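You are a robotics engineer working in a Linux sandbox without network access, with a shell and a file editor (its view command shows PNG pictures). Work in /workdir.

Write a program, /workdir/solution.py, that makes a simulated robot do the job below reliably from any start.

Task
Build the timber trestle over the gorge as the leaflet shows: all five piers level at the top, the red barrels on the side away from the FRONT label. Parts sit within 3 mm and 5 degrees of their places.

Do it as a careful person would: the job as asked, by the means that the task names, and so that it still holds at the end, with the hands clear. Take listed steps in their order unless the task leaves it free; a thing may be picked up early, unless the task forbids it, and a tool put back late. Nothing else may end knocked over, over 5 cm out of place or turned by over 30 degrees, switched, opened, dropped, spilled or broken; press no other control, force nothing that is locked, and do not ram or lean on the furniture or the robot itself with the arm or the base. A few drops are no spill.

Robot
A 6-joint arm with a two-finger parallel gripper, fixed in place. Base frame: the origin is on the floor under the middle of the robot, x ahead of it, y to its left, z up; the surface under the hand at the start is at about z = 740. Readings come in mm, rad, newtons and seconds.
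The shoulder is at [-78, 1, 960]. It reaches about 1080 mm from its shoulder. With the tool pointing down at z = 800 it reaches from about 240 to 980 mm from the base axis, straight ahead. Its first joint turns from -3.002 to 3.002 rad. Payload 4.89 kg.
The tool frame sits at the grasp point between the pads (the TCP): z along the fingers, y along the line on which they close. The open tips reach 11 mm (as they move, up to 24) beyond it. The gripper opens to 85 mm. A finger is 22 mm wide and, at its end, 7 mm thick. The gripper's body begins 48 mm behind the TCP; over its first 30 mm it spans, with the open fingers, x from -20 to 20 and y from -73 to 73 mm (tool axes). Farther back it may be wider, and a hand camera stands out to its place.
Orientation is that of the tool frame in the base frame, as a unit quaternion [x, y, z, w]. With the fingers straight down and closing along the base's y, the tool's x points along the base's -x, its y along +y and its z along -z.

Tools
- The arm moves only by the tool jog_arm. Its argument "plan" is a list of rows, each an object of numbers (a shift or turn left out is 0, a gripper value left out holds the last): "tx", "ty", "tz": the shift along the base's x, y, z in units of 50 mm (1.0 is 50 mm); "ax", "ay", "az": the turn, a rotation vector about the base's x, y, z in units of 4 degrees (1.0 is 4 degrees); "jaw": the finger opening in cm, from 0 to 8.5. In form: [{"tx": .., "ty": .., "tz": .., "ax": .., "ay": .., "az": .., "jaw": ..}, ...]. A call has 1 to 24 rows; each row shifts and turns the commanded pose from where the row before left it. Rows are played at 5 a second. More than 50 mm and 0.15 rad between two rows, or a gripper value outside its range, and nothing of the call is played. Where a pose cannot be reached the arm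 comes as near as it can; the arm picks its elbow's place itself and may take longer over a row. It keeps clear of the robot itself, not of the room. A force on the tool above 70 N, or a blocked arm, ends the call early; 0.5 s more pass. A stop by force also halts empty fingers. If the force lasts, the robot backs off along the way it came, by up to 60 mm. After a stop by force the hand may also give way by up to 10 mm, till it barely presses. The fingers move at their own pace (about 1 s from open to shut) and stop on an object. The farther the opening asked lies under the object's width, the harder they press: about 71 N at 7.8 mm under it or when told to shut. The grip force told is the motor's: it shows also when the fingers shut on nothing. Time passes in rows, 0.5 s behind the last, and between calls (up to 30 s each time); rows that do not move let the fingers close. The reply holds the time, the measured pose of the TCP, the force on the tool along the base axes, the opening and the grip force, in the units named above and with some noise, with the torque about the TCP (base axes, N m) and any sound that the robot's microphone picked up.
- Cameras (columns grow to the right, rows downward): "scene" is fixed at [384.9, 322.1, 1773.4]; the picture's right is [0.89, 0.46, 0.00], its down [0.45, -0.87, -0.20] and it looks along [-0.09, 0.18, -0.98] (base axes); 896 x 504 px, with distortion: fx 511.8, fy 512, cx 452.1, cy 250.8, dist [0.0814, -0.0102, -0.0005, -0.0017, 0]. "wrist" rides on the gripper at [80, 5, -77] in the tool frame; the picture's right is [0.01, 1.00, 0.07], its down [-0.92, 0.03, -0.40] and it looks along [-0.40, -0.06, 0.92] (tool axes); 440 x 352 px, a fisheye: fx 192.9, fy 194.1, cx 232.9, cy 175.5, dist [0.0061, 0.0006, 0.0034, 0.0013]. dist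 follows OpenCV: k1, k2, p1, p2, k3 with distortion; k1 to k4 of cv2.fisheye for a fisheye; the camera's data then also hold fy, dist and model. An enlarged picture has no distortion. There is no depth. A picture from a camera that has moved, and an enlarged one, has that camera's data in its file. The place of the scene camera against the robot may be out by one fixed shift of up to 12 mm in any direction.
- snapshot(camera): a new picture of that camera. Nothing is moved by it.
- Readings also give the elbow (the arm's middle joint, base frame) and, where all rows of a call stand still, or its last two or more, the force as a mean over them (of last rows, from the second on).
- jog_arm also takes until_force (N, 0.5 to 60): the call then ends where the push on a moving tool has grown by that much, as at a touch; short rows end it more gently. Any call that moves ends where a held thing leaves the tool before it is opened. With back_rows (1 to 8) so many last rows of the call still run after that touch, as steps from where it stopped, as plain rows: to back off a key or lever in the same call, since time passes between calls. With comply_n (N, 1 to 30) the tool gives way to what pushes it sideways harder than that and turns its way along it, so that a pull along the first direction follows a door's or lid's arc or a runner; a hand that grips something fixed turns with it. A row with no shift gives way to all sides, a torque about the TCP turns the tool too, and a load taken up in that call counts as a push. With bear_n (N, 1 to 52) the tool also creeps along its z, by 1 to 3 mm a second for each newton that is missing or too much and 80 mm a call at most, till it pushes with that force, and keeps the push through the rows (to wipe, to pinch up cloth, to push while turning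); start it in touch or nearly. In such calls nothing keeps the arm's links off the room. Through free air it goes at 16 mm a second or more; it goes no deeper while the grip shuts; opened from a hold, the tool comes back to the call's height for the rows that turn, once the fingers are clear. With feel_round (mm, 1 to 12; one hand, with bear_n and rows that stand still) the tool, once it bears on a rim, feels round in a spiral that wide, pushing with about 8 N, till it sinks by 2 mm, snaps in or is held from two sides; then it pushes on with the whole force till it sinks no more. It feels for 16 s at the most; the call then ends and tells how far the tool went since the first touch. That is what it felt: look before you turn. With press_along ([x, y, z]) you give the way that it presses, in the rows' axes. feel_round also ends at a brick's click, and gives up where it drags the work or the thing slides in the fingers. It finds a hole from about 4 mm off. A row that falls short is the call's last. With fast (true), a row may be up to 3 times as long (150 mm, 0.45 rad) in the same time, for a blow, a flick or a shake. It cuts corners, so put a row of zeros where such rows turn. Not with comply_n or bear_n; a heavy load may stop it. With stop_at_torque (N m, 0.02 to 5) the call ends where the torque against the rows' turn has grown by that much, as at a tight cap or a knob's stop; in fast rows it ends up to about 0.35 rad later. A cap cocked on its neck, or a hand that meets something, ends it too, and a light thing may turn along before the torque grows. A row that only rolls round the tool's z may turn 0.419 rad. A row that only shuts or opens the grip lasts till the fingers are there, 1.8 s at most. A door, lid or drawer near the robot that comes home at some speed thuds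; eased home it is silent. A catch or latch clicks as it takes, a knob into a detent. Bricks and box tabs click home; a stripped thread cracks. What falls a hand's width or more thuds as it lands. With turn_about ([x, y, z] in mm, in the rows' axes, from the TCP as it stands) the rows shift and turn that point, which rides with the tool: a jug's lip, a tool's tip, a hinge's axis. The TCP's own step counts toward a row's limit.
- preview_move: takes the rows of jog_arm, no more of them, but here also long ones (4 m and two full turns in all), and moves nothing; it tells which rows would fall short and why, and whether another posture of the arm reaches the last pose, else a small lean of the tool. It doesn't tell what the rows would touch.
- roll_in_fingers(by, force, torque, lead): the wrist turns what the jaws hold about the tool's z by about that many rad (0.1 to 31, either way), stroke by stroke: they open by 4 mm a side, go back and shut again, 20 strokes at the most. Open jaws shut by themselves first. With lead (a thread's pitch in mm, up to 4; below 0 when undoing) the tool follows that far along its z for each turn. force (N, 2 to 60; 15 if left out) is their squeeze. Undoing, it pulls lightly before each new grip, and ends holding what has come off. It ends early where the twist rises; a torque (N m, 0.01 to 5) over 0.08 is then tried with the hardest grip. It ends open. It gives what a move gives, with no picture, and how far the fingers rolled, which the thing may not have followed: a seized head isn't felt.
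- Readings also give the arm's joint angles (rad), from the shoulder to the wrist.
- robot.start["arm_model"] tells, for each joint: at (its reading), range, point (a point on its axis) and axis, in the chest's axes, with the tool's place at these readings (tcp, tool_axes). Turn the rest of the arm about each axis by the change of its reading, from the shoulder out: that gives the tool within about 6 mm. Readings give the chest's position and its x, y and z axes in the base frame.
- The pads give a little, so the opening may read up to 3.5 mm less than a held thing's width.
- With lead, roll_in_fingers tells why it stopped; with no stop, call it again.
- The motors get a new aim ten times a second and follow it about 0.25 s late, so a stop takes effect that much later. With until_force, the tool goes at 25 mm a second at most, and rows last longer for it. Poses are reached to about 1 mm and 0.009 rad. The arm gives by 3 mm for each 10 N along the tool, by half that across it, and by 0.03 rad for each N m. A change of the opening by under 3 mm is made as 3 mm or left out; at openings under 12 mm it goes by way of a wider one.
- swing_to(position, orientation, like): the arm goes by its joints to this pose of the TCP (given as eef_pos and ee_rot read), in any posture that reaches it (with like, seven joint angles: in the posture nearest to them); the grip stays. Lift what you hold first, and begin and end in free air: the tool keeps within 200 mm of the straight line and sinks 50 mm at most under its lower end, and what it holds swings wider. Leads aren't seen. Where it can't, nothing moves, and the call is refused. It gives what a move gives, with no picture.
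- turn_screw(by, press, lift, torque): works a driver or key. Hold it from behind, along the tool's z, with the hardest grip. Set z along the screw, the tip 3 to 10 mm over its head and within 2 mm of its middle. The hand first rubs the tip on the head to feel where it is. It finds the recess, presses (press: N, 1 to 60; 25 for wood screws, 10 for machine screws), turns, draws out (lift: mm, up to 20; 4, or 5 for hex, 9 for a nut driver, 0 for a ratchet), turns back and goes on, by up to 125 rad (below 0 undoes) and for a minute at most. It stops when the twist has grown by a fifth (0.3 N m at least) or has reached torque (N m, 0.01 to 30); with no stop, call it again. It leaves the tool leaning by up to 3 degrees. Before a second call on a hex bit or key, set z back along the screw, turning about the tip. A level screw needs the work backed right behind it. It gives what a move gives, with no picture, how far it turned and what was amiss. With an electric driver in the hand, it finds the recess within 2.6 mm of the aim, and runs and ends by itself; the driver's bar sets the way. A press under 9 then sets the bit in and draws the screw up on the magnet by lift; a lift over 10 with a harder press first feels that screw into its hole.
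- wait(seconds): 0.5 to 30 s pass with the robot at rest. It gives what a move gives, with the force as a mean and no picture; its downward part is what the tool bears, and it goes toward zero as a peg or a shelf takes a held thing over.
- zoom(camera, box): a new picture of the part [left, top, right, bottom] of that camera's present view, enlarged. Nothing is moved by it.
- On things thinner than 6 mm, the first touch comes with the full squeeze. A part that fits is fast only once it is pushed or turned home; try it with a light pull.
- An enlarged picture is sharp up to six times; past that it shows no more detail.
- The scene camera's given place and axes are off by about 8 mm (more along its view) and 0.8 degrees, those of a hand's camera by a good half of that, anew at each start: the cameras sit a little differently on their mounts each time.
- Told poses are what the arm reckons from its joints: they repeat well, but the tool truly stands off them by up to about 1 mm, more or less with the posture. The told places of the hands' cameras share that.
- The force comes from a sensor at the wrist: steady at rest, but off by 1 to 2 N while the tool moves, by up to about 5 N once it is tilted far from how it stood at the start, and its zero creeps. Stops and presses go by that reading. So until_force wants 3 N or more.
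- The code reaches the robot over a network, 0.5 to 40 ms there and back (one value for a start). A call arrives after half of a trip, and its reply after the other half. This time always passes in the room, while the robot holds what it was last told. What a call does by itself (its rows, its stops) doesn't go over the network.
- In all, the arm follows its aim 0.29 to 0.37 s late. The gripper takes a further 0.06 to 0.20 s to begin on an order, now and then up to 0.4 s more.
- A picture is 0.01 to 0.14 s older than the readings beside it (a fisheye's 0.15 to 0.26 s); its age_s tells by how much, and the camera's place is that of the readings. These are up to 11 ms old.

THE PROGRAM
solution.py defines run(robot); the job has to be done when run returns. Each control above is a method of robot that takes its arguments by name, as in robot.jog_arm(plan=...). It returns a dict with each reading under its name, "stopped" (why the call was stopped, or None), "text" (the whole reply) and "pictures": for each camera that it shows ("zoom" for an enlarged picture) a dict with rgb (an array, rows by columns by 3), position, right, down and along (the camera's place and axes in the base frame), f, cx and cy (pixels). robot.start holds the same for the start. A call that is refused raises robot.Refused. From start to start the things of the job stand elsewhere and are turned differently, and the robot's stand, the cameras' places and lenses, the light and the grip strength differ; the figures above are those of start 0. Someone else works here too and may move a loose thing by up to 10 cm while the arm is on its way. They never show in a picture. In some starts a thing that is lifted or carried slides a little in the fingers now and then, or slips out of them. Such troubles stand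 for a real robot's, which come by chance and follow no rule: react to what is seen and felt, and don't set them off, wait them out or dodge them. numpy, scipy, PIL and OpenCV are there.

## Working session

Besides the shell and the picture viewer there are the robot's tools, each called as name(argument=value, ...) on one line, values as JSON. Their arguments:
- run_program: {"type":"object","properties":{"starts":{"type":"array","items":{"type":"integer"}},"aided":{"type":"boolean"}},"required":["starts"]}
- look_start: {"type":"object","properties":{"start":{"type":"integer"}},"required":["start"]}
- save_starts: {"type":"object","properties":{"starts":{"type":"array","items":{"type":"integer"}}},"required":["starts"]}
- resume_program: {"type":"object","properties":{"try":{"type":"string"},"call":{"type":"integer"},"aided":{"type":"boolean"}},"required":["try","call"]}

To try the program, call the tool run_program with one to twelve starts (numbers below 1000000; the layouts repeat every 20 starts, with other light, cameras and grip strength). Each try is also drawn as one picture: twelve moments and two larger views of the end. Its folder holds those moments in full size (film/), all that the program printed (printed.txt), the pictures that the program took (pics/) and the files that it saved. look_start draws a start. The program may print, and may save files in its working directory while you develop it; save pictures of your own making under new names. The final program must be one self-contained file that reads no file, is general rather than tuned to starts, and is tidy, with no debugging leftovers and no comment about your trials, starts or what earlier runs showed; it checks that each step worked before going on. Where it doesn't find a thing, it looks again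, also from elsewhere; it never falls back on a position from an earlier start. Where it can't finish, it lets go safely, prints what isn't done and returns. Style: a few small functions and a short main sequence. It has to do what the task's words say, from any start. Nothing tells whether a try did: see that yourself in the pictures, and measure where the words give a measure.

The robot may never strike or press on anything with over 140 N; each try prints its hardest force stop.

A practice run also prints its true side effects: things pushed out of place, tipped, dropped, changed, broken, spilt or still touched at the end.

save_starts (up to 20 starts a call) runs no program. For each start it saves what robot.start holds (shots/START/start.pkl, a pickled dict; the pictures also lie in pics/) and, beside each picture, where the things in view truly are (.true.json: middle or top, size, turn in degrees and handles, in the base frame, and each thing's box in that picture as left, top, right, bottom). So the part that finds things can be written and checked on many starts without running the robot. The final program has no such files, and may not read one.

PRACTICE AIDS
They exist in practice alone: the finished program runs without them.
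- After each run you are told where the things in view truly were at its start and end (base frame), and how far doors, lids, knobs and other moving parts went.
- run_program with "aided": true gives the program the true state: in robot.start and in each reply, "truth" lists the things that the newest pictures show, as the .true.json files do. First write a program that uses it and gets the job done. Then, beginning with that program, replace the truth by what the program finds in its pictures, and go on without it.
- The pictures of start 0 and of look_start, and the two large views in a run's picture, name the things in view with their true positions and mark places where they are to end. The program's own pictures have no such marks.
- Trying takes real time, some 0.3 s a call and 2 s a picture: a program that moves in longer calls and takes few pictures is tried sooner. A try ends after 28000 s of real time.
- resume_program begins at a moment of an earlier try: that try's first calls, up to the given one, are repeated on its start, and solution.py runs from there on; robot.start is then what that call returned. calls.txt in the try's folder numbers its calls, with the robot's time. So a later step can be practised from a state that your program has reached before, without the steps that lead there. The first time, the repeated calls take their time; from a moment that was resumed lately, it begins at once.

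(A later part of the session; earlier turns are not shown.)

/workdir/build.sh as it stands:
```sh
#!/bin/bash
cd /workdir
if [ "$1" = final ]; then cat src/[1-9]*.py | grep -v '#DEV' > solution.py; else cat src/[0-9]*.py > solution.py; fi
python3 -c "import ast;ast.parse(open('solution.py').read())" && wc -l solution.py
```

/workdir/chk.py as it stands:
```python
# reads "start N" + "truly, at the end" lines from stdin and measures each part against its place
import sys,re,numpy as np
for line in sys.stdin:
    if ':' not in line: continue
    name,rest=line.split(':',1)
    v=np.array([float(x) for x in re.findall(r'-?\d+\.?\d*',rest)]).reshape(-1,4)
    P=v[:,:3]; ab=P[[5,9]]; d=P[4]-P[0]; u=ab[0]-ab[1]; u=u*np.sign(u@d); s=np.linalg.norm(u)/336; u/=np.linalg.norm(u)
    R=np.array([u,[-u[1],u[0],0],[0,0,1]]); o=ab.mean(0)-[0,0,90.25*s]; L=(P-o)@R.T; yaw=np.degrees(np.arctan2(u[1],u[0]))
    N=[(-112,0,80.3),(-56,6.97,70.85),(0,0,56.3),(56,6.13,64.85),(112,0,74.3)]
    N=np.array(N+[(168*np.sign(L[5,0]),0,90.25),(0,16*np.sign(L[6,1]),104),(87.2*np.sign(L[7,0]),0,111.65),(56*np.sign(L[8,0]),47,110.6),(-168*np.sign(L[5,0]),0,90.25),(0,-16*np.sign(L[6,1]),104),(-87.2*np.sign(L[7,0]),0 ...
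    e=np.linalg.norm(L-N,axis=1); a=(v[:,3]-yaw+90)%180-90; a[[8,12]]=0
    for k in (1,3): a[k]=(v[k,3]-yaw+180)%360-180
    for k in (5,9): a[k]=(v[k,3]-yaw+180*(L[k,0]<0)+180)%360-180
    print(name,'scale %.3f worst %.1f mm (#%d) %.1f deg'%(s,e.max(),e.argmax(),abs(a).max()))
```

run_program(starts=[130,131,132,133,134,135,136,137,138,139,146,147])

```text
start 130: the program ran to its end; ended at 781 s after 626 calls; force stops 0; side effects: none; picture: runs/054_start130/film.png
truly, at the start (base frame, mm): shortest timber pier middle [458.0, 789.0, 773.0], turned -174.0 degrees; medium timber pier middle [-136.0, 732.0, 787.0], turned 6.0 degrees; tallest timber pier middle [-77.0, 732.0, 796.0], turned -174.0 degrees; tall timber pier middle [399.0, 789.0, 793.0], turned 6.0 degrees; short timber pier middle [-194.0, 719.0, 779.0], turned -174.0 degrees; stone abutment middle [-45.0, 601.0, 775.0], turned -76.0 degrees; long stringer middle [163.0, 655.0, 757.0], turned 6.0 degrees; track deck middle [-187.0, 567.0, 758.0], turned 96.0 degrees; red water barrel middle [-130.0, 563.0, 760.0], turned -152.0 degrees; stone abutment middle [564.0, 638.0, 775.0], turned -88.0 degrees; long stringer middle [203.0, 601.0, 757.0], turned -6.0 degrees; track deck middle [477.0, 688.0, 758.0], turned -156.0 degrees; red water barrel middle [475.0, 606.0, 760.0], turned -51.0 degrees; trestle kit board middle [168.0, 699.0, 751.0], turned 6.0 degrees; plaster gorge middle [161.0, 757.0, 787.0], turned 6.0 degrees
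truly, at the end (base frame, mm): shortest timber pier middle [52.0, 746.0, 830.0], turned -174.0 degrees; medium timber pier middle [106.0, 758.0, 821.0], turned 6.0 degrees; tallest timber pier middle [161.0, 757.0, 806.0], turned -174.0 degrees; tall timber pier middle [215.0, 770.0, 815.0], turned 6.0 degrees; short timber pier middle [270.0, 769.0, 824.0], turned -174.0 degrees; stone abutment middle [-2.0, 740.0, 839.0], turned -174.0 degrees; long stringer middle [164.0, 742.0, 853.0], turned -174.0 degrees; track deck middle [247.0, 766.0, 860.0], turned 6.0 degrees; red water barrel middle [103.0, 797.0, 859.0], turned -152.0 degrees; stone abutment middle [325.0, 775.0, 839.0], turned 6.0 degrees; long stringer middle [160.0, 773.0, 853.0], turned -174.0 degrees; track deck middle [77.0, 749.0, 860.0], turned -174.0 degrees; red water barrel middle [211.0, 810.0, 859.0], turned -50.0 degrees
                                                                                                                                                                                                                                                                                                                                                                                                                                                                                                                                                                                                                                                                                                                                                                                                                                                                                                                                                                                                                                                                                                                                                                                                                                                                                                                                                                                                                                                                                                                                           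                                                                                                                                                                                                                                                                                                                                                                                                                                                                                                                                                                                                                                                                                                                                                                                                                                                                                                                                                                            BUILT 13 ['deck: stopped in row 21: the held thing left the to @441'] t 1058

start 131: the program ran to its end; ended at 719 s after 568 calls; force stops 0; side effects: none; picture: runs/054_start131/film.png
truly, at the start (base frame, mm): shortest timber pier middle [510.0, 660.0, 778.0], turned 179.0 degrees; medium timber pier middle [-84.0, 675.0, 793.0], turned -1.0 degrees; tallest timber pier middle [-25.0, 667.0, 802.0], turned 179.0 degrees; tall timber pier middle [452.0, 667.0, 799.0], turned -1.0 degrees; short timber pier middle [-142.0, 669.0, 784.0], turned 179.0 degrees; stone abutment middle [-26.0, 549.0, 780.0], turned 92.0 degrees; long stringer middle [211.0, 545.0, 763.0], turned 179.0 degrees; track deck middle [-156.0, 562.0, 763.0], turned -170.0 degrees; red water barrel middle [-109.0, 514.0, 766.0], turned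 3.0 degrees; stone abutment middle [564.0, 680.0, 780.0], turned -8.0 degrees; long stringer middle [212.0, 512.0, 763.0], turned 179.0 degrees; track deck middle [503.0, 541.0, 763.0], turned -174.0 degrees; red water barrel middle [536.0, 486.0, 766.0], turned -118.0 degrees; plaster gorge middle [213.0, 664.0, 792.0], turned -1.0 degrees; trestle kit board middle [212.0, 606.0, 756.0], turned -1.0 degrees; trestle leaflet middle [108.0, 898.0, 881.0], turned -2.0 degrees
truly, at the end (base frame, mm): shortest timber pier middle [104.0, 666.0, 835.0], turned 179.0 degrees; medium timber pier middle [159.0, 672.0, 826.0], turned -1.0 degrees; tallest timber pier middle [213.0, 664.0, 811.0], turned 179.0 degrees; tall timber pier middle [268.0, 670.0, 820.0], turned -1.0 degrees; short timber pier middle [322.0, 663.0, 829.0], turned 179.0 degrees; stone abutment middle [377.0, 662.0, 845.0], turned -1.0 degrees; track deck middle [298.0, 664.0, 866.0], turned 179.0 degrees; red water barrel middle [159.0, 711.0, 864.0], turned 4.0 degrees; stone abutment middle [50.0, 667.0, 845.0], turned 179.0 degrees; long stringer middle [213.0, 649.0, 858.0], turned 179.0 degrees; track deck middle [128.0, 666.0, 866.0], turned 179.0 degrees; red water barrel middle [269.0, 710.0, 864.0], turned -119.0 degrees
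                                                                                                                                                                                                                                                                                                                                                                                                                                                                                                                                                                                                                                                                                                                                                                                                                                                                                                                                                                                                                                                                                                                                                                                                                                                                                                                                                                                                                                                                                                                                                                                                                                                                                                                                                                                                                                                                                                                                                                                                                                                                                                                                                                                                                                                                                                                                                                                                                                                                                                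                                                                                 BUILT 13 [] t 1026

start 132: the program ran to its end; ended at 875 s after 694 calls; force stops 0; side effects: none; picture: runs/054_start132/film.png
truly, at the start (base frame, mm): shortest timber pier middle [644.0, 534.0, 763.0], turned 176.0 degrees; medium timber pier middle [78.0, 583.0, 777.0], turned -4.0 degrees; tallest timber pier middle [134.0, 572.0, 786.0], turned 176.0 degrees; tall timber pier middle [589.0, 543.0, 783.0], turned -4.0 degrees; short timber pier middle [22.0, 580.0, 769.0], turned 176.0 degrees; stone abutment middle [339.0, 368.0, 765.0], turned -46.0 degrees; long stringer middle [364.0, 455.0, 748.0], turned -179.0 degrees; track deck middle [83.0, 475.0, 749.0], turned 171.0 degrees; red water barrel middle [16.0, 430.0, 751.0], turned 48.0 degrees; stone abutment middle [702.0, 503.0, 765.0], turned -132.0 degrees; long stringer middle [217.0, 646.0, 748.0], turned 175.0 degrees; track deck middle [465.0, 381.0, 749.0], turned 11.0 degrees; red water barrel middle [614.0, 462.0, 751.0], turned 84.0 degrees; trestle kit board middle [357.0, 499.0, 742.0], turned -4.0 degrees; plaster gorge middle [361.0, 555.0, 776.0], turned -4.0 degrees
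truly, at the end (base frame, mm): shortest timber pier middle [257.0, 563.0, 817.0], turned 176.0 degrees; medium timber pier middle [310.0, 566.0, 809.0], turned -4.0 degrees; tallest timber pier middle [361.0, 555.0, 795.0], turned 176.0 degrees; tall timber pier middle [413.0, 556.0, 803.0], turned -4.0 degrees; short timber pier middle [465.0, 547.0, 812.0], turned 175.0 degrees; stone abutment middle [517.0, 543.0, 827.0], turned -5.0 degrees; long stringer middle [362.0, 570.0, 839.0], turned -5.0 degrees; track deck middle [442.0, 549.0, 847.0], turned -4.0 degrees; red water barrel middle [313.0, 603.0, 845.0], turned 48.0 degrees; stone abutment middle [205.0, 567.0, 827.0], turned 175.0 degrees; long stringer middle [360.0, 540.0, 839.0], turned 175.0 degrees; track deck middle [280.0, 561.0, 847.0], turned -5.0 degrees; red water barrel middle [416.0, 594.0, 845.0], turned 66.0 degrees
                                                                                                                                                                                                                                                                                                                                                                                                                                                                                                                                                                                                                                                                                                                                                                                                                                                                                                                                                                                                                                                                                                                                                                                                                                                                                                                                                                                                                                                                                                                                                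                                                                                                                                                                                                                                                                                                                                                                                                                                                                                                                                                                                                                                                                                                                                                                                                                                                                                                                                                                   BUILT 13 ['stringer: stopped in row 5: the held thing left the too @447'] t 1078

start 133: the program ran to its end; ended at 745 s after 632 calls; force stops 0; side effects: none; picture: runs/054_start133/film.png
truly, at the start (base frame, mm): shortest timber pier middle [470.0, 758.0, 775.0], turned -168.0 degrees; medium timber pier middle [-93.0, 644.0, 789.0], turned 12.0 degrees; tallest timber pier middle [-36.0, 649.0, 798.0], turned -168.0 degrees; tall timber pier middle [413.0, 751.0, 794.0], turned 12.0 degrees; short timber pier middle [-146.0, 626.0, 781.0], turned -168.0 degrees; stone abutment middle [-180.0, 705.0, 777.0], turned -87.0 degrees; long stringer middle [190.0, 599.0, 760.0], turned -160.0 degrees; track deck middle [-77.0, 549.0, 760.0], turned -169.0 degrees; red water barrel middle [-100.0, 468.0, 763.0], turned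 -78.0 degrees; stone abutment middle [223.0, 515.0, 777.0], turned -12.0 degrees; long stringer middle [202.0, 549.0, 760.0], turned -164.0 degrees; track deck middle [592.0, 646.0, 760.0], turned 170.0 degrees; red water barrel middle [517.0, 600.0, 763.0], turned -169.0 degrees; plaster gorge middle [189.0, 698.0, 788.0], turned 12.0 degrees; trestle kit board middle [201.0, 642.0, 754.0], turned 12.0 degrees
truly, at the end (base frame, mm): shortest timber pier middle [86.0, 676.0, 829.0], turned -168.0 degrees; medium timber pier middle [136.0, 693.0, 821.0], turned 12.0 degrees; tallest timber pier middle [189.0, 698.0, 807.0], turned -168.0 degrees; tall timber pier middle [240.0, 714.0, 815.0], turned 12.0 degrees; short timber pier middle [292.0, 719.0, 824.0], turned -168.0 degrees; stone abutment middle [34.0, 665.0, 839.0], turned -168.0 degrees; long stringer middle [192.0, 683.0, 852.0], turned -168.0 degrees; track deck middle [269.0, 714.0, 859.0], turned -168.0 degrees; red water barrel middle [128.0, 730.0, 858.0], turned -78.0 degrees; stone abutment middle [344.0, 730.0, 839.0], turned 12.0 degrees; long stringer middle [186.0, 712.0, 852.0], turned -168.0 degrees; track deck middle [109.0, 680.0, 859.0], turned 12.0 degrees; red water barrel middle [232.0, 752.0, 858.0], turned -170.0 degrees
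                                                                                                                                                                                                                                                                                                                                                                                                                                                                                                                                                                                                                                                                                                                                                                                                                                                                                                                                                                                                                                                                                                                                                                                                                                                                                                                                                                                                                                                                                                                                                                                                                                                                                                                                                                                                                                                                                                                                                                                                                                                                                                                                                                                                                                                                                                                                                                                                                                                                                                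                BUILT 13 ['medium pier: stopped in row 5: the held thing left the too @170'] t 1003

start 134: the program ran to its end; ended at 733 s after 605 calls; force stops 0; side effects: none; picture: runs/054_start134/film.png
truly, at the start (base frame, mm): shortest timber pier middle [485.0, 700.0, 763.0], turned -176.0 degrees; medium timber pier middle [-109.0, 664.0, 778.0], turned 4.0 degrees; tallest timber pier middle [-50.0, 661.0, 787.0], turned -176.0 degrees; tall timber pier middle [426.0, 702.0, 783.0], turned 4.0 degrees; short timber pier middle [-167.0, 653.0, 769.0], turned -176.0 degrees; stone abutment middle [41.0, 477.0, 765.0], turned 108.0 degrees; long stringer middle [191.0, 576.0, 747.0], turned -172.0 degrees; track deck middle [-92.0, 550.0, 748.0], turned 170.0 degrees; red water barrel middle [-125.0, 504.0, 751.0], turned -102.0 degrees; stone abutment middle [116.0, 466.0, 765.0], turned 44.0 degrees; long stringer middle [202.0, 543.0, 747.0], turned -172.0 degrees; track deck middle [496.0, 601.0, 748.0], turned -154.0 degrees; red water barrel middle [514.0, 545.0, 751.0], turned 23.0 degrees
truly, at the end (base frame, mm): shortest timber pier middle [79.0, 671.0, 820.0], turned -176.0 degrees; medium timber pier middle [133.0, 682.0, 811.0], turned 4.0 degrees; tallest timber pier middle [188.0, 679.0, 796.0], turned -176.0 degrees; tall timber pier middle [242.0, 689.0, 805.0], turned 4.0 degrees; short timber pier middle [297.0, 687.0, 814.0], turned -176.0 degrees; stone abutment middle [352.0, 691.0, 829.0], turned 4.0 degrees; long stringer middle [188.0, 695.0, 843.0], turned -176.0 degrees; track deck middle [103.0, 673.0, 850.0], turned 4.0 degrees; red water barrel middle [130.0, 721.0, 849.0], turned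 -102.0 degrees; stone abutment middle [25.0, 667.0, 829.0], turned -176.0 degrees; long stringer middle [190.0, 664.0, 843.0], turned -176.0 degrees; track deck middle [273.0, 685.0, 850.0], turned -176.0 degrees; red water barrel middle [240.0, 728.0, 849.0], turned 23.0 degrees
                                                                                                                                                                                                                                                                                                                                                                                                                                                                                                                                                                                                                                                                                                                                                                                                                                                                                                                                                                                                                                                                                                                                                                                                                                                                                                                                                                                                                                                                                                                                                                                                                                                                                                                                                                                                                                                                                                                                                                                                                                                                                                                                                                                                      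                                                                                                                                                                                                                                                                                                                                                                           BUILT 13 [] t 1004

start 135: the program ran to its end; ended at 744 s after 580 calls; force stops 0; side effects: none; picture: runs/054_start135/film.png
truly, at the start (base frame, mm): shortest timber pier middle [731.0, 497.0, 769.0], turned 168.0 degrees; medium timber pier middle [181.0, 620.0, 782.0], turned -12.0 degrees; tallest timber pier middle [234.0, 603.0, 791.0], turned 168.0 degrees; tall timber pier middle [678.0, 514.0, 788.0], turned -12.0 degrees; short timber pier middle [125.0, 626.0, 774.0], turned 168.0 degrees; stone abutment middle [216.0, 498.0, 771.0], turned 135.0 degrees; long stringer middle [447.0, 441.0, 754.0], turned 154.0 degrees; track deck middle [31.0, 533.0, 751.0], turned 168.0 degrees; red water barrel middle [116.0, 442.0, 757.0], turned -43.0 degrees; stone abutment middle [777.0, 500.0, 771.0], turned -154.0 degrees; long stringer middle [496.0, 325.0, 745.0], turned -14.0 degrees; track deck middle [764.0, 365.0, 754.0], turned -73.0 degrees; red water barrel middle [711.0, 324.0, 757.0], turned -119.0 degrees; plaster gorge middle [455.0, 555.0, 782.0], turned -12.0 degrees; trestle kit board middle [444.0, 501.0, 748.0], turned -12.0 degrees
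truly, at the end (base frame, mm): shortest timber pier middle [354.0, 577.0, 822.0], turned 168.0 degrees; medium timber pier middle [406.0, 573.0, 814.0], turned -12.0 degrees; tallest timber pier middle [456.0, 556.0, 800.0], turned 168.0 degrees; tall timber pier middle [507.0, 551.0, 808.0], turned -12.0 degrees; short timber pier middle [557.0, 534.0, 817.0], turned 168.0 degrees; stone abutment middle [608.0, 523.0, 832.0], turned -12.0 degrees; long stringer middle [458.0, 570.0, 844.0], turned 168.0 degrees; track deck middle [534.0, 539.0, 851.0], turned -12.0 degrees; red water barrel middle [414.0, 609.0, 850.0], turned -45.0 degrees; stone abutment middle [304.0, 588.0, 832.0], turned 168.0 degrees; long stringer middle [453.0, 541.0, 844.0], turned 168.0 degrees; track deck middle [377.0, 572.0, 851.0], turned 168.0 degrees; red water barrel middle [515.0, 588.0, 850.0], turned -120.0 degrees
                                                                                                                                                                                                                                                                                                                                                                                                                                                                                                                                                                                                                                                                                                                                                                                                                                                                                                                                                                                                                                                                                                                                                                                                                                                                                                                                                                                                                                                                                                                                       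                                                                                                                                                                                                                                                                                                                                                                                                                                                                                                                                                                                                                                                                                                                                                                                                                                                                                                                                                                                                                                          BUILT 13 [] t 1002

start 136: the program ran to its end; ended at 702 s after 570 calls; force stops 0; side effects: none; picture: runs/054_start136/film.png
truly, at the start (base frame, mm): shortest timber pier middle [746.0, 452.0, 776.0], turned 167.0 degrees; medium timber pier middle [185.0, 591.0, 790.0], turned -13.0 degrees; tallest timber pier middle [239.0, 572.0, 799.0], turned 167.0 degrees; tall timber pier middle [692.0, 471.0, 796.0], turned -13.0 degrees; short timber pier middle [128.0, 598.0, 782.0], turned 167.0 degrees; stone abutment middle [305.0, 377.0, 778.0], turned -177.0 degrees; long stringer middle [441.0, 415.0, 761.0], turned 169.0 degrees; track deck middle [171.0, 492.0, 762.0], turned 167.0 degrees; red water barrel middle [141.0, 436.0, 764.0],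 turned 158.0 degrees; stone abutment middle [819.0, 473.0, 778.0], turned -61.0 degrees; long stringer middle [611.0, 277.0, 761.0], turned 166.0 degrees; track deck middle [697.0, 342.0, 762.0], turned 164.0 degrees; red water barrel middle [714.0, 287.0, 764.0], turned 37.0 degrees; plaster gorge middle [465.0, 518.0, 790.0], turned -13.0 degrees; trestle kit board middle [452.0, 463.0, 755.0], turned -13.0 degrees; trestle leaflet middle [464.0, 737.0, 880.0], turned -13.0 degrees
truly, at the end (base frame, mm): shortest timber pier middle [361.0, 543.0, 831.0], turned 167.0 degrees; medium timber pier middle [414.0, 537.0, 823.0], turned -13.0 degrees; tallest timber pier middle [465.0, 518.0, 809.0], turned 167.0 degrees; tall timber pier middle [518.0, 511.0, 817.0], turned -14.0 degrees; short timber pier middle [568.0, 494.0, 826.0], turned 167.0 degrees; stone abutment middle [620.0, 482.0, 841.0], turned -13.0 degrees; long stringer middle [469.0, 533.0, 854.0], turned 167.0 degrees; track deck middle [545.0, 500.0, 861.0], turned 167.0 degrees; red water barrel middle [423.0, 574.0, 860.0], turned 157.0 degrees; stone abutment middle [310.0, 555.0, 841.0], turned 167.0 degrees; long stringer middle [461.0, 504.0, 854.0], turned 167.0 degrees; track deck middle [384.0, 538.0, 861.0], turned 167.0 degrees; red water barrel middle [527.0, 549.0, 860.0], turned 36.0 degrees
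                                                                                                                                                                                                                                                                                                                                                                                                                                                                                                                                                                                                                                                                                                                                                                                                                                                                                                                                                                                                                                                                                                                                                                                                                                                                                                                                                                                                                                                                                                                                                                                                                                                                                                                                                                                                                                                                                                                                                                                                                                                                                                                                                                                                                                                                                                                                                                                                                                                                                                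                                                                                  BUILT 13 [] t 979

start 137: the program ran to its end; ended at 780 s after 603 calls; force stops 0; side effects: none; picture: runs/054_start137/film.png
truly, at the start (base frame, mm): shortest timber pier middle [727.0, 634.0, 769.0], turned 170.0 degrees; medium timber pier middle [134.0, 744.0, 784.0], turned -10.0 degrees; tallest timber pier middle [191.0, 727.0, 793.0], turned 170.0 degrees; tall timber pier middle [669.0, 650.0, 790.0], turned -10.0 degrees; short timber pier middle [74.0, 748.0, 775.0], turned 170.0 degrees; stone abutment middle [40.0, 576.0, 771.0], turned -82.0 degrees; long stringer middle [416.0, 595.0, 753.0], turned 165.0 degrees; track deck middle [127.0, 634.0, 754.0], turned 166.0 degrees; red water barrel middle [90.0, 584.0, 757.0], turned 86.0 degrees; stone abutment middle [646.0, 385.0, 751.0], turned -97.0 degrees; long stringer middle [376.0, 487.0, 753.0], turned 162.0 degrees; track deck middle [693.0, 527.0, 754.0], turned 171.0 degrees; red water barrel middle [707.0, 463.0, 757.0], turned 50.0 degrees
truly, at the end (base frame, mm): shortest timber pier middle [321.0, 705.0, 827.0], turned 170.0 degrees; medium timber pier middle [376.0, 702.0, 817.0], turned -10.0 degrees; tallest timber pier middle [430.0, 686.0, 803.0], turned 170.0 degrees; tall timber pier middle [486.0, 682.0, 812.0], turned -10.0 degrees; short timber pier middle [539.0, 667.0, 821.0], turned 170.0 degrees; stone abutment middle [266.0, 715.0, 837.0], turned 170.0 degrees; track deck middle [515.0, 671.0, 858.0], turned -10.0 degrees; red water barrel middle [383.0, 740.0, 857.0], turned 88.0 degrees; stone abutment middle [594.0, 657.0, 837.0], turned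 -10.0 degrees; long stringer middle [433.0, 701.0, 850.0], turned 170.0 degrees; track deck middle [345.0, 701.0, 858.0], turned 170.0 degrees; red water barrel middle [493.0, 722.0, 857.0], turned 48.0 degrees
                                                                                                                                                                                                                                                                                                                                                                                                                                                                                                                                                                                                                                                                                                                                                                                                                                                                                                                                                                                                                                                                                                                                                                                                                                                                                                                                                                                                                                                                                                                                                                                                                                                                                                                                                                                                                                                                                                                                                                                                                                                                                                                                                                                                                                                                            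                                                                                                                                                                                                                                                                                                     BUILT 13 [] t 1027

start 138: the program ran to its end; ended at 803 s after 637 calls; force stops 0; side effects: none; picture: runs/054_start138/film.png
truly, at the start (base frame, mm): shortest timber pier middle [730.0, 203.0, 776.0], turned 144.0 degrees; medium timber pier middle [259.0, 557.0, 790.0], turned -36.0 degrees; tallest timber pier middle [302.0, 517.0, 799.0], turned 144.0 degrees; tall timber pier middle [687.0, 242.0, 796.0], turned -36.0 degrees; short timber pier middle [208.0, 585.0, 781.0], turned 144.0 degrees; stone abutment middle [208.0, 401.0, 778.0], turned -170.0 degrees; long stringer middle [410.0, 539.0, 760.0], turned 143.0 degrees; track deck middle [88.0, 499.0, 759.0], turned -152.0 degrees; red water barrel middle [150.0, 448.0, 763.0], turned -50.0 degrees; stone abutment middle [443.0, 91.0, 758.0], turned 58.0 degrees; long stringer middle [419.0, 258.0, 760.0], turned 144.0 degrees; track deck middle [667.0, 132.0, 761.0], turned -14.0 degrees; red water barrel middle [603.0, 90.0, 763.0], turned -79.0 degrees; plaster gorge middle [493.0, 377.0, 789.0], turned -36.0 degrees; trestle kit board middle [458.0, 330.0, 754.0], turned -36.0 degrees; trestle leaflet middle [523.0, 630.0, 878.0], turned -37.0 degrees
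truly, at the end (base frame, mm): shortest timber pier middle [406.0, 441.0, 832.0], turned 144.0 degrees; medium timber pier middle [453.0, 414.0, 823.0], turned -36.0 degrees; tallest timber pier middle [493.0, 377.0, 808.0], turned 144.0 degrees; tall timber pier middle [540.0, 350.0, 817.0], turned -36.0 degrees; short timber pier middle [580.0, 313.0, 826.0], turned 144.0 degrees; stone abutment middle [362.0, 473.0, 841.0], turned 144.0 degrees; long stringer middle [484.0, 364.0, 855.0], turned 144.0 degrees; track deck middle [561.0, 327.0, 862.0], turned 144.0 degrees; red water barrel middle [477.0, 445.0, 861.0], turned -49.0 degrees; stone abutment middle [624.0, 281.0, 841.0], turned -36.0 degrees; long stringer middle [503.0, 389.0, 855.0], turned 144.0 degrees; track deck middle [425.0, 427.0, 862.0], turned -36.0 degrees; red water barrel middle [564.0, 382.0, 861.0], turned -79.0 degrees
                                                                                                                                                                                                                                                                                                                                                                                                                                                                                                                                                                                                                                                                                                                                                                                                                                                                                                                                                                                                                                                                                                                                                                                                                                                                                                                                                                                                                                                                                                                                        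                                                                                                                                                                                                                                                                                                                                                                                                                                                                                                                                                                                                                                                                                                                                                                                                                                                                                                                                                                                                                                         BUILT 13 [] t 1024

start 139: the program ran to its end; ended at 772 s after 647 calls; force stops 0; side effects: none; picture: runs/054_start139/film.png
truly, at the start (base frame, mm): shortest timber pier middle [317.0, 800.0, 762.0], turned -165.0 degrees; medium timber pier middle [-244.0, 661.0, 776.0], turned 15.0 degrees; tallest timber pier middle [-187.0, 669.0, 785.0], turned -165.0 degrees; tall timber pier middle [260.0, 791.0, 782.0], turned 15.0 degrees; short timber pier middle [-311.0, 639.0, 768.0], turned -167.0 degrees; stone abutment middle [-344.0, 572.0, 756.0], turned -23.0 degrees; long stringer middle [66.0, 627.0, 747.0], turned -168.0 degrees; track deck middle [-205.0, 572.0, 748.0], turned 6.0 degrees; red water barrel middle [-234.0, 498.0, 750.0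], turned 57.0 degrees; stone abutment middle [195.0, 577.0, 764.0], turned -78.0 degrees; long stringer middle [57.0, 591.0, 747.0], turned -166.0 degrees; track deck middle [345.0, 708.0, 748.0], turned 28.0 degrees; red water barrel middle [348.0, 644.0, 750.0], turned 57.0 degrees; trestle kit board middle [51.0, 672.0, 741.0], turned 15.0 degrees; plaster gorge middle [37.0, 727.0, 776.0], turned 15.0 degrees
truly, at the end (base frame, mm): shortest timber pier middle [-65.0, 701.0, 817.0], turned -166.0 degrees; medium timber pier middle [-16.0, 720.0, 809.0], turned 14.0 degrees; tallest timber pier middle [38.0, 727.0, 795.0], turned -166.0 degrees; tall timber pier middle [87.0, 746.0, 803.0], turned 14.0 degrees; short timber pier middle [140.0, 754.0, 812.0], turned -166.0 degrees; stone abutment middle [191.0, 767.0, 827.0], turned 15.0 degrees; long stringer middle [33.0, 742.0, 840.0], turned -165.0 degrees; track deck middle [117.0, 748.0, 847.0], turned -165.0 degrees; red water barrel middle [-25.0, 757.0, 846.0], turned 58.0 degrees; stone abutment middle [-117.0, 688.0, 827.0], turned -166.0 degrees; long stringer middle [42.0, 713.0, 840.0], turned -166.0 degrees; track deck middle [-43.0, 706.0, 847.0], turned 15.0 degrees; red water barrel middle [78.0, 784.0, 846.0], turned 59.0 degrees
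                                                                                                                                                                                                                                                                                                                                                                                                                                                                                                                                                                                                                                                                                                                                                                                                                                                                                                                                                                                                                                                                                                                                                                                                                                                                                                                                                                                                                                                                                                                                                                                                                                                                                                                                                                                                                                                                                                                                                                                                                                                                                                                                                                                                                                                                                                                                                                                                                                                                                                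                                  BUILT 13 ['stringer: the fingers did not shut on it @348'] t 1071

start 146: the program ran to its end; ended at 707 s after 576 calls; force stops 0; side effects: none; picture: runs/054_start146/film.png
truly, at the start (base frame, mm): shortest timber pier middle [392.0, 883.0, 772.0], turned -165.0 degrees; medium timber pier middle [-185.0, 736.0, 787.0], turned 15.0 degrees; tallest timber pier middle [-127.0, 744.0, 796.0], turned -165.0 degrees; tall timber pier middle [334.0, 873.0, 792.0], turned 15.0 degrees; short timber pier middle [-240.0, 714.0, 778.0], turned -165.0 degrees; stone abutment middle [-282.0, 674.0, 765.0], turned 8.0 degrees; long stringer middle [164.0, 624.0, 756.0], turned -162.0 degrees; track deck middle [-161.0, 632.0, 757.0], turned -159.0 degrees; red water barrel middle [-148.0, 584.0, 760.0], turned 106.0 degrees; stone abutment middle [417.0, 780.0, 774.0], turned 118.0 degrees; long stringer middle [185.0, 692.0, 756.0], turned -172.0 degrees; track deck middle [541.0, 755.0, 753.0], turned -62.0 degrees; red water barrel middle [467.0, 724.0, 760.0], turned 18.0 degrees; trestle kit board middle [119.0, 749.0, 750.0], turned 15.0 degrees; plaster gorge middle [104.0, 806.0, 786.0], turned 15.0 degrees
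truly, at the end (base frame, mm): shortest timber pier middle [-1.0, 778.0, 829.0], turned -165.0 degrees; medium timber pier middle [50.0, 799.0, 820.0], turned 15.0 degrees; tallest timber pier middle [104.0, 806.0, 805.0], turned -165.0 degrees; tall timber pier middle [156.0, 826.0, 814.0], turned 15.0 degrees; short timber pier middle [210.0, 834.0, 823.0], turned -165.0 degrees; stone abutment middle [263.0, 848.0, 839.0], turned 15.0 degrees; long stringer middle [99.0, 822.0, 852.0], turned -165.0 degrees; track deck middle [22.0, 785.0, 860.0], turned -165.0 degrees; red water barrel middle [40.0, 837.0, 858.0], turned 106.0 degrees; stone abutment middle [-55.0, 764.0, 839.0], turned -165.0 degrees; long stringer middle [109.0, 791.0, 852.0], turned -165.0 degrees; track deck middle [186.0, 828.0, 860.0], turned -165.0 degrees; red water barrel middle [145.0, 865.0, 858.0], turned 18.0 degrees
                                                                                                                                                                                                                                                                                                                                                                                                                                                                                                                                                                                                                                                                                                                                                                                                                                                                                                                                                                                                                                                                                                                                                                                                                                                                                                                                                                                                                                                                                                                                         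                                                                                                                                                                                                                                                                                                                                                                                                                                                                                                                                                                                                                                                                                                                                                                                                                                                                                                                                                                                                                                         BUILT 13 [] t 976

start 147: the program ran to its end; ended at 800 s after 648 calls; force stops 0; side effects: none; picture: runs/054_start147/film.png
truly, at the start (base frame, mm): shortest timber pier middle [779.0, 580.0, 779.0], turned 167.0 degrees; medium timber pier middle [229.0, 712.0, 792.0], turned -13.0 degrees; tallest timber pier middle [282.0, 693.0, 801.0], turned 167.0 degrees; tall timber pier middle [726.0, 598.0, 798.0], turned -13.0 degrees; short timber pier middle [173.0, 718.0, 784.0], turned 167.0 degrees; stone abutment middle [190.0, 493.0, 778.0], turned 127.0 degrees; long stringer middle [495.0, 549.0, 764.0], turned -14.0 degrees; track deck middle [206.0, 605.0, 764.0], turned 153.0 degrees; red water barrel middle [159.0, 556.0, 767.0], turned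 170.0 degrees; stone abutment middle [619.0, 441.0, 780.0], turned 65.0 degrees; long stringer middle [469.0, 504.0, 764.0], turned 174.0 degrees; track deck middle [853.0, 610.0, 764.0], turned -105.0 degrees; red water barrel middle [757.0, 407.0, 767.0], turned 161.0 degrees
truly, at the end (base frame, mm): shortest timber pier middle [402.0, 666.0, 832.0], turned 168.0 degrees; medium timber pier middle [454.0, 661.0, 824.0], turned -13.0 degrees; tallest timber pier middle [503.0, 643.0, 810.0], turned 167.0 degrees; tall timber pier middle [555.0, 636.0, 818.0], turned -13.0 degrees; short timber pier middle [605.0, 620.0, 827.0], turned 167.0 degrees; stone abutment middle [656.0, 608.0, 842.0], turned -13.0 degrees; long stringer middle [501.0, 628.0, 854.0], turned 167.0 degrees; track deck middle [425.0, 661.0, 862.0], turned -13.0 degrees; red water barrel middle [463.0, 697.0, 860.0], turned 170.0 degrees; stone abutment middle [351.0, 677.0, 842.0], turned 167.0 degrees; long stringer middle [506.0, 657.0, 854.0], turned -13.0 degrees; track deck middle [582.0, 625.0, 862.0], turned 167.0 degrees; red water barrel middle [564.0, 673.0, 860.0], turned 161.0 degrees
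                                                                                                                                                                                                                                                                                                                                                                                                                                                                                                                                                                                                                                                                                                                                                                                                                                                                                                                                                                                                                                                                                                                                                                                                                                                                                                                                                                                                                                                                                                                                                                                                                                                                                                                                                                                                                                                                                                                                                                                                                                                                                                                                                                                                                                                                                                                                                                                                                                                                                                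                 BUILT 13 ['short pier: stopped in row 16: the held thing left the to @292'] t 1046
```

```bash
cd /workdir && export OMP_NUM_THREADS=1 OPENBLAS_NUM_THREADS=1 && cp -r src src_054 && python3 chk.py <<'E'
130: 52 746 830 -174 106 758 821 6 161 757 806 -174 215 770 815 6 270 769 824 -174 -2 740 839 -174 164 742 853 -174 247 766 860 6 103 797 859 0 325 775 839 6 160 773 853 -174 77 749 860 -174 211 810 859 0
132: 257 563 817 176 310 566 809 -4 361 555 795 176 413 556 803 -4 465 547 812 175 517 543 827 -5 362 570 839 -5 442 549 847 -4 313 603 845 0 205 567 827 175 360 540 839 175 280 561 847 -5 416 594 845 0
133: 86 676 829 -168 136 693 821 12 189 698 807 -168 240 714 815 12 292 719 824 -168 34 665 839 -168 192 683 852 -168 269 714 859 -168 128 730 858 0 344 730 839 12 186 712 852 -168 109 680 859 12 232 752 858 0
134: 79 671 820 -176 133 682 811 4 188 679 796 -176 242 689 805 4 297 687 814 -176 352 691 829 4 188 695 843 -176 103 673 850 4 130 721 849 0 25 667 829 -176 190 664 843 -176 273 685 850 -176 240 728 849 0
135: 354 577 822 168 406 573 814 -12 456 556 800 168 507 551 808 -12 557 534 817 168 608 523 832 -12 458 570 844 168 534 539 851 -12 414 609 850 0 304 588 832 168 453 541 844 168 377 572 851 168 515 588 850 0
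136: 361 543 831 167 414 537 823 -13 465 518 809 167 518 511 817 -14 568 494 826 167 620 482 841 -13 469 533 854 167 545 500 861 167 423 574 860 0 310 555 841 167 461 504 854 167 384 538 861 167 527 549 860 0
138: 406 441 832 144 453 414 823 -36 493 377 808 144 540 350 817 -36 580 313 826 144 362 473 841 144 484 364 855 144 561 327 862 144 477 445 861 0 624 281 841 -36 503 389 855 144 425 427 862 -36 564 382 861 0
139: -65 701 817 -166 -16 720 809 14 38 727 795 -166 87 746 803 14 140 754 812 -166 191 767 827 15 33 742 840 -165 117 748 847 -165 -25 757 846 0 -117 688 827 -166 42 713 840 -166 -43 706 847 15 78 784 846 0
146: -1 778 829 -165 50 799 820 15 104 806 805 -165 156 826 814 15 210 834 823 -165 263 848 839 15 99 822 852 -165 22 785 860 -165 40 837 858 0 -55 764 839 -165 109 791 852 -165 186 828 860 -165 145 865 858 0
147: 402 666 832 168 454 661 824 -13 503 643 810 167 555 636 818 -13 605 620 827 167 656 608 842 -13 501 628 854 167 425 661 862 -13 463 697 860 0 351 677 842 167 506 657 854 -13 582 625 862 167 564 673 860 0
E
cat t41.py; python3 t41.py 054 2>&1 | tail -14; grep -h 'miss \[' runs/054*/printed.txt | tr -d '[]' | awk '$2<20{print $2}' | sort -n | tail -5 | tr '\n' ' '
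```

```text
130 scale 0.979 worst 1.2 mm (#3) 0.1 deg
132 scale 0.931 worst 1.2 mm (#8) 0.6 deg
133 scale 0.943 worst 0.8 mm (#11) 0.2 deg
134 scale 0.976 worst 1.1 mm (#1) 0.2 deg
135 scale 0.925 worst 1.4 mm (#12) 0.1 deg
136 scale 0.948 worst 1.0 mm (#3) 0.7 deg
138 scale 0.967 worst 1.2 mm (#10) 0.2 deg
139 scale 0.946 worst 1.2 mm (#10) 0.6 deg
146 scale 0.979 worst 1.4 mm (#6) 0.2 deg
147 scale 0.931 worst 1.2 mm (#8) 0.7 deg
import re,glob,collections,numpy as np
for f in sorted(glob.glob('runs/03[0-9]_*/printed.txt'))+sorted(glob.glob('runs/04*/printed.txt')):
    t=open(f).read()
    sup=re.findall(r'gorge support ([\d.]+)',t)
    if not sup: continue
    cur=None; ok=collections.defaultdict(list); bad=[]; held=[]; g=[]
    L=t.split('\n')
    for i,l in enumerate(L):
        if m:=re.match(r'Next: the (.*)',l): cur=m[1].split()[-1]
        if m:=re.search(r'inspect n\d+ score ([\d.]+) moved \[ ?([\d.]+) +([\d.]+)',l):
            if 'not where' in L[i+1]: bad.append('%s %s(%s,%s)'%(cur[:3],m[1],m[2],m[3]))
            else: ok[cur].append(float(m[1]))
        if m:=re.search(r'held n\d+ \d+s score ([\d.]+)',l): held.append(float(m[1]))
        if m:=re.search(r'\] gorge n\d+ score ([\d.]+)',l):
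            if cur!='barrel': g.append(float(m[1]))
    gs=re.findall(r'gorge in survey ([\d.]+)',t)
    if len(ok)<5: continue
    print(f.split('/')[1][:3],f.split('/')[1][9:],'%.2f'%float(sup[-1]),gs[0],'g%.2f'%min(g),' '.join('%s %.2f'%(k[:3],min(v)) for k,v in ok.items()),'h%.2f'%min(h for h in held if h>.3),bad)
045 68 0.67 0.63 g0.52 pie 0.35 abu 0.47 str 0.65 dec 0.64 bar 0.76 h0.46 ['abu 0.44(0.8,0.3)', 'pie 0.31(1.8,0.3)']
045 76 0.67 0.60 g0.51 pie 0.39 abu 0.54 str 0.68 dec 0.66 bar 0.72 h0.52 []
045 81 0.69 0.65 g0.54 pie 0.46 abu 0.53 str 0.69 dec 0.66 bar 0.63 h0.53 ['abu 0.39(0.2,0.2)']
045 83 0.71 0.58 g0.58 pie 0.45 abu 0.49 str 0.75 dec 0.65 bar 0.73 h0.42 []
045 84 0.71 0.61 g0.56 pie 0.42 abu 0.55 str 0.75 dec 0.67 bar 0.75 h0.38 []
045 85 0.70 0.63 g0.62 pie 0.45 abu 0.53 str 0.73 dec 0.62 bar 0.76 h0.59 []
045 86 0.69 0.63 g0.60 pie 0.47 abu 0.58 str 0.66 dec 0.52 bar 0.79 h0.57 []
045 87 0.71 0.64 g0.60 pie 0.44 abu 0.58 str 0.74 dec 0.60 bar 0.72 h0.55 []
045 90 0.71 0.61 g0.56 pie 0.44 abu 0.56 str 0.70 dec 0.70 bar 0.72 h0.60 []
045 98 0.71 0.65 g0.60 pie 0.48 abu 0.57 str 0.71 dec 0.59 bar 0.82 h0.48 []
045 99 0.66 0.59 g0.53 pie 0.42 abu 0.55 str 0.73 dec 0.64 bar 0.82 h0.52 ['pie 0.11(1.8,1.)']
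047 126 0.70 0.62 g0.60 pie 0.41 abu 0.48 str 0.73 dec 0.63 bar 0.73 h0.51 ['bar 0.00(0.8,0.)']
047 127 0.68 0.60 g0.60 pie 0.40 abu 0.51 str 0.62 dec 0.57 bar 0.77 h0.49 []
047 129 0.61 0.56 g0.50 pie 0.31 abu 0.46 str 0.56 dec 0.62 bar 0.71 h0.46 ['abu 0.43(0.7,0.3)', 'abu 0.28(3.3,3.6)', 'abu 0.22(1.3,1.1)', 'pie 0.32(0.8,0.3)', 'pie 0.30(0.7,0.2)']
1.6 1.7 1.7 1.8 1.9 
```

```bash
cd /workdir && ./build.sh final && sed -n '/^def measure_base/,/^def inspect/p;/^def let_go/,/^def put_aside/p;/^def bring/,/^def part_for/p;/^def attempt/,$p' solution.py; grep -c DEV solution.py; grep -n '#' solution.py | grep -v -- '-----' | cut -c1-150
```

```text
1711 solution.py
def measure_base(arm, site, base, near, spread, leans=(0,)):
    """The present pose of the gorge or a pier, from pictures of some of its points."""
    views = arm.look(base.points[near], span=1., margin=.03)
    matches = [site.measure(base, views, spread, base.pose, base.pose @ turn(y=lean)) for lean in leans]
    seen = max(matches, key=lambda match: match.score - .02 * tilt_of(match.pose))
    if seen.score < seen.kind.least:
        raise Trouble(f'the {base.kind.name} is not where it was')
    return seen.pose


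def track_gorge(arm, site, place):
    """Measures the gorge around a place, and gives the place's pose."""
    near = norm((site.gorge.points - place.middle)[:, :2], axis=1) < place.kind.solid.radius + 60
    site.follow_gorge(measure_base(arm, site, site.gorge, near, (2, 2, .5, .01, .01, .5)))
    return place.pose


def track_pin(arm, site, place):
    """The pose of a barrel on its pin. The pier can lean along the bridge; the place stays that on the upright pier."""
    below, offset = site.carriers[place]
    near = norm(site.built[below].points - place.middle, axis=1) < 22
    pose = measure_base(arm, site, site.built[below], near, (1, 1, .3, .2, .7, .3), range(-6, 7, 3)) @ offset
    place.pose = place.pose @ shift(0, *(inv(place.pose) @ pose)[1:3, 3])
    return pose


def inspect(arm, site, part, tool):
def let_go(arm, room, grasp):
    """Takes the pressure off, eases the grip so that no pad takes the part along, opens, and rises."""
    arm.go(arm.tool)
    arm.jaws(grasp.width + 1.5)
    arm.jaws(grasp.width + max(jaw_room(room, arm.tool, grasp), 5))
    arm.go(arm.aim @ shift(z=-30), step=10.)


def withdraw(arm, site):
    """Lowers what is still held until it rests on something, opens a little and backs out."""
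    if arm.loaded:
        arm.move(shift(z=site.kit[2, 3] + 12 - arm.aim[2, 3]) @ arm.aim, step=5., until_force=6)
    arm.jaws(arm.opening + (16 if arm.loaded else 8))
    arm.move(within_reach(arm.aim @ shift(z=-30)), step=10.)


def set_down(arm, site, part, grasp, seat):
    """Carries the held part to a seat, lowers it until it sits there, and lets go."""
    room, depth, in_bridge = Room(site, part), part.kind.depth, seat in site.places
    for aside, *nudge in ((27, 0, 0), (38, 0, 0), (32, 1.6, 0), (27, -1.6, 0), (38, 0, 1.2), (32, 0, -1.2)):
        arm.go(shift(z=30) @ arm.aim, step=10.)
        go_beside(arm, room, seat.pose @ grasp.pose, aside, depth + 16, grasp.load(part.kind))
        if grasp.square:
            measure_grasp(arm, site, part, grasp)
        goal = (track_pin if seat in site.carriers else track_gorge)(arm, site, seat) if in_bridge else seat.pose
        hand = seat.pose @ grasp.pose
        if in_bridge and min(*posture(hand)[2:], room.hand_gap(hand, grasp.width, 0) - 2) < -4:
            raise Trouble('it has slid so that the hand cannot seat it')
        tool = shift(*np.dot(nudge, [np.cross(hand[:3, 1], Z), hand[:3, 1]])) @ goal @ grasp.pose
        travel(arm, room, shift(z=depth + 16) @ tool, grasp.load(part.kind))
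        arm.home_in(shift(z=depth + 5) @ tool)
        stop = arm.move(shift(z=-3) @ tool, step=2., until_force=9)
        if not arm.holds(grasp.width):
            raise Trouble('it slipped out of the fingers')
        if arm.tool[2, 3] < tool[2, 3] + 3.6 or not in_bridge:
            part.pose = goal
            return let_go(arm, room, grasp)
    raise Trouble('it does not go into its seat')


def put_aside(arm, site, part, grasp, origin):
def bring(arm, site, part, grasp, seat):
    """Moves a part to a seat. One that is down in it already, but askew, is only pushed straight."""
    origin = replace(part)
    pick_up(arm, site, part, grasp)
    if (part.miss(seat) < (11, 9)).all() and abs(part.middle - seat.middle)[2] < 1.5:
        arm.move(seat.pose @ grasp.pose, step=1., until_force=9)
        part.pose = arm.tool @ inv(grasp.pose)
        return let_go(arm, Room(site, part), grasp)
    try:
        set_down(arm, site, part, grasp, seat)
    except Trouble:
        if arm.loaded:
            site.failures.append(seat.pose @ grasp.pose)
            put_aside(arm, site, part, grasp, origin)
        raise
    finally:
        site.left_at = apply(arm.tool @ inv(grasp.pose), part.kind.solid.middle)
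        if not arm.loaded and arm.opening < grasp.width and part.kind.solid.radius < 15:
            empty_hand(arm, site, part, grasp)


def advance(arm, site, part, place):
    """Brings a part to a place or a step nearer, and sees where it is then."""
    move = size_up(arm, site, part, place)
    if (part.miss(move.seat) > IN_PLACE).any():
        bring(arm, site, part, move.grasp, move.seat)
        part.pose = move.rest.pose @ inv(move.seat.pose) @ part.pose
        inspect(arm, site, part, move.seat.pose @ move.grasp.pose)
    if move.seat is place and place not in site.carriers:
        track_gorge(arm, site, place)
    if (part.miss(place) < IN_PLACE).all():
        site.loose.remove(part)
        site.built[place] = part


def part_for(site, place):
def attempt(step, arm, site, *more):
    """Whether a step worked out. If not, the hand gets clear."""
    try:
        step(arm, site, *more)
        return True
    except Trouble as trouble:
        print(f'Trouble: {trouble}')
        withdraw(arm, site)
        return False


def build(arm, site):
    """Fills the places in the leaflet's order. Takes stock first, after any trouble and at the end."""
    tries, all_known = Counter(), False
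    while all_known or any(attempt(take_stock, arm, site) for _ in range(3)):
        empty = site.empty()
        if not empty:
            return
        tries[empty[0]] += 1
        if tries[empty[0]] > TRIES_PER_PLACE:
            raise Trouble(f'the {empty[0].kind.name} could not be placed')
        print(f'Next: the {empty[0].kind.name}')
        all_known = attempt(fill, arm, site, empty[0]) and bool(site.empty())
    raise Trouble('the table could not be looked over')


def run(robot):
    arm, site = Arm(robot), None
    try:
        site = Site(*find_kit(arm))
        build(arm, site)
        print('The trestle is built.')
    except Trouble as trouble:
        undone = [place.kind.name for place in site.empty()] if site else ['all parts']
        print(f'Stopped, as {trouble}. Not placed: {", ".join(undone) or "nothing"}.')
    arm.move(within_reach(shift(z=150) @ arm.aim))
0
164:# The kit at its nominal size. A pier's rank runs from 0 (shortest) to 4 (tallest).
489:    least_pitch = np.radians(max(.375 * heading - 41.5, -14.5))    # farther back, the elbow meets the robot's body
635:TABLE_Z = 740    # roughly; the true height is measured
714:    axis: np.ndarray         # along which the fingers close
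716:    reach: float = np.inf    # they take only what lies this near the point along the axis
717:    square: bool = True      # the pads lie flat, so the part does not turn as they shut
724:    least: float           # the share of its edges that has to show
725:    depth: float = 0.      # how far it goes into its seat
727:    layer: int = 0         # parts of a higher layer cover it
728:    symmetry: int = 1      # about its z
729:    topples: tuple = ()    # rotation vectors of the other ways in which it can lie
730:    flips: tuple = ()      # rotation vectors after which it looks much the same
731:    clues: tuple = ()      # these give votes for or against its lying the way up that it seems to
732:    mimics: tuple = ()     # shifts after which it looks much the same
733:    teeter: float = 0.     # let go when rolled by so many degrees, it still falls back
734:    force: float = 100.    # enough to hold it, in N
735:    redness: float = -1.   # the least log(red / green) of its faces
736:    hue_play: float = .11  # how far the light shifts its tint
737:    tint = None            # known once it has been seen closely
921:CARRIERS = {11: 3, 12: 4}    # the barrels' steps, and those of the piers that they stand on
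941:UNMOVED = (1, 1, .7, .5, 1, 1), (1.5, 1, .5)    # the spread and blurs for a part that should be where it was
949:        self.failures = []     # the tool poses at which a grasp did not work
950:        self.doubted = []      # the close matches that were too weak
951:        self.laid_out = []     # the parts as they were first found
952:        self.left_at = None    # where a part last left the fingers
1133:PAD_SPOTS = ((0, 6.5, 0), (0, 3.5, 1.5), (8.5, 2.5, 4), (-8.5, 2.5, 4))    # across the pad, from its tip, cost
1143:        self.heights[555:1245, 800:] = np.minimum(2 * np.arange(400), 265)    # the leaflet leans back in here
1196:    pose: np.ndarray    # of the tool, in the part's frame
1198:    play: float         # by how much the rest of the part lets the jaws open
1285:    start: Part    # the part, turned to the twin that the grasp is meant for
1287:    rest: Part     # where the part settles when it is let go in that seat
1330:IN_PLACE = (2.2, 3.5)    # mm, degrees
```

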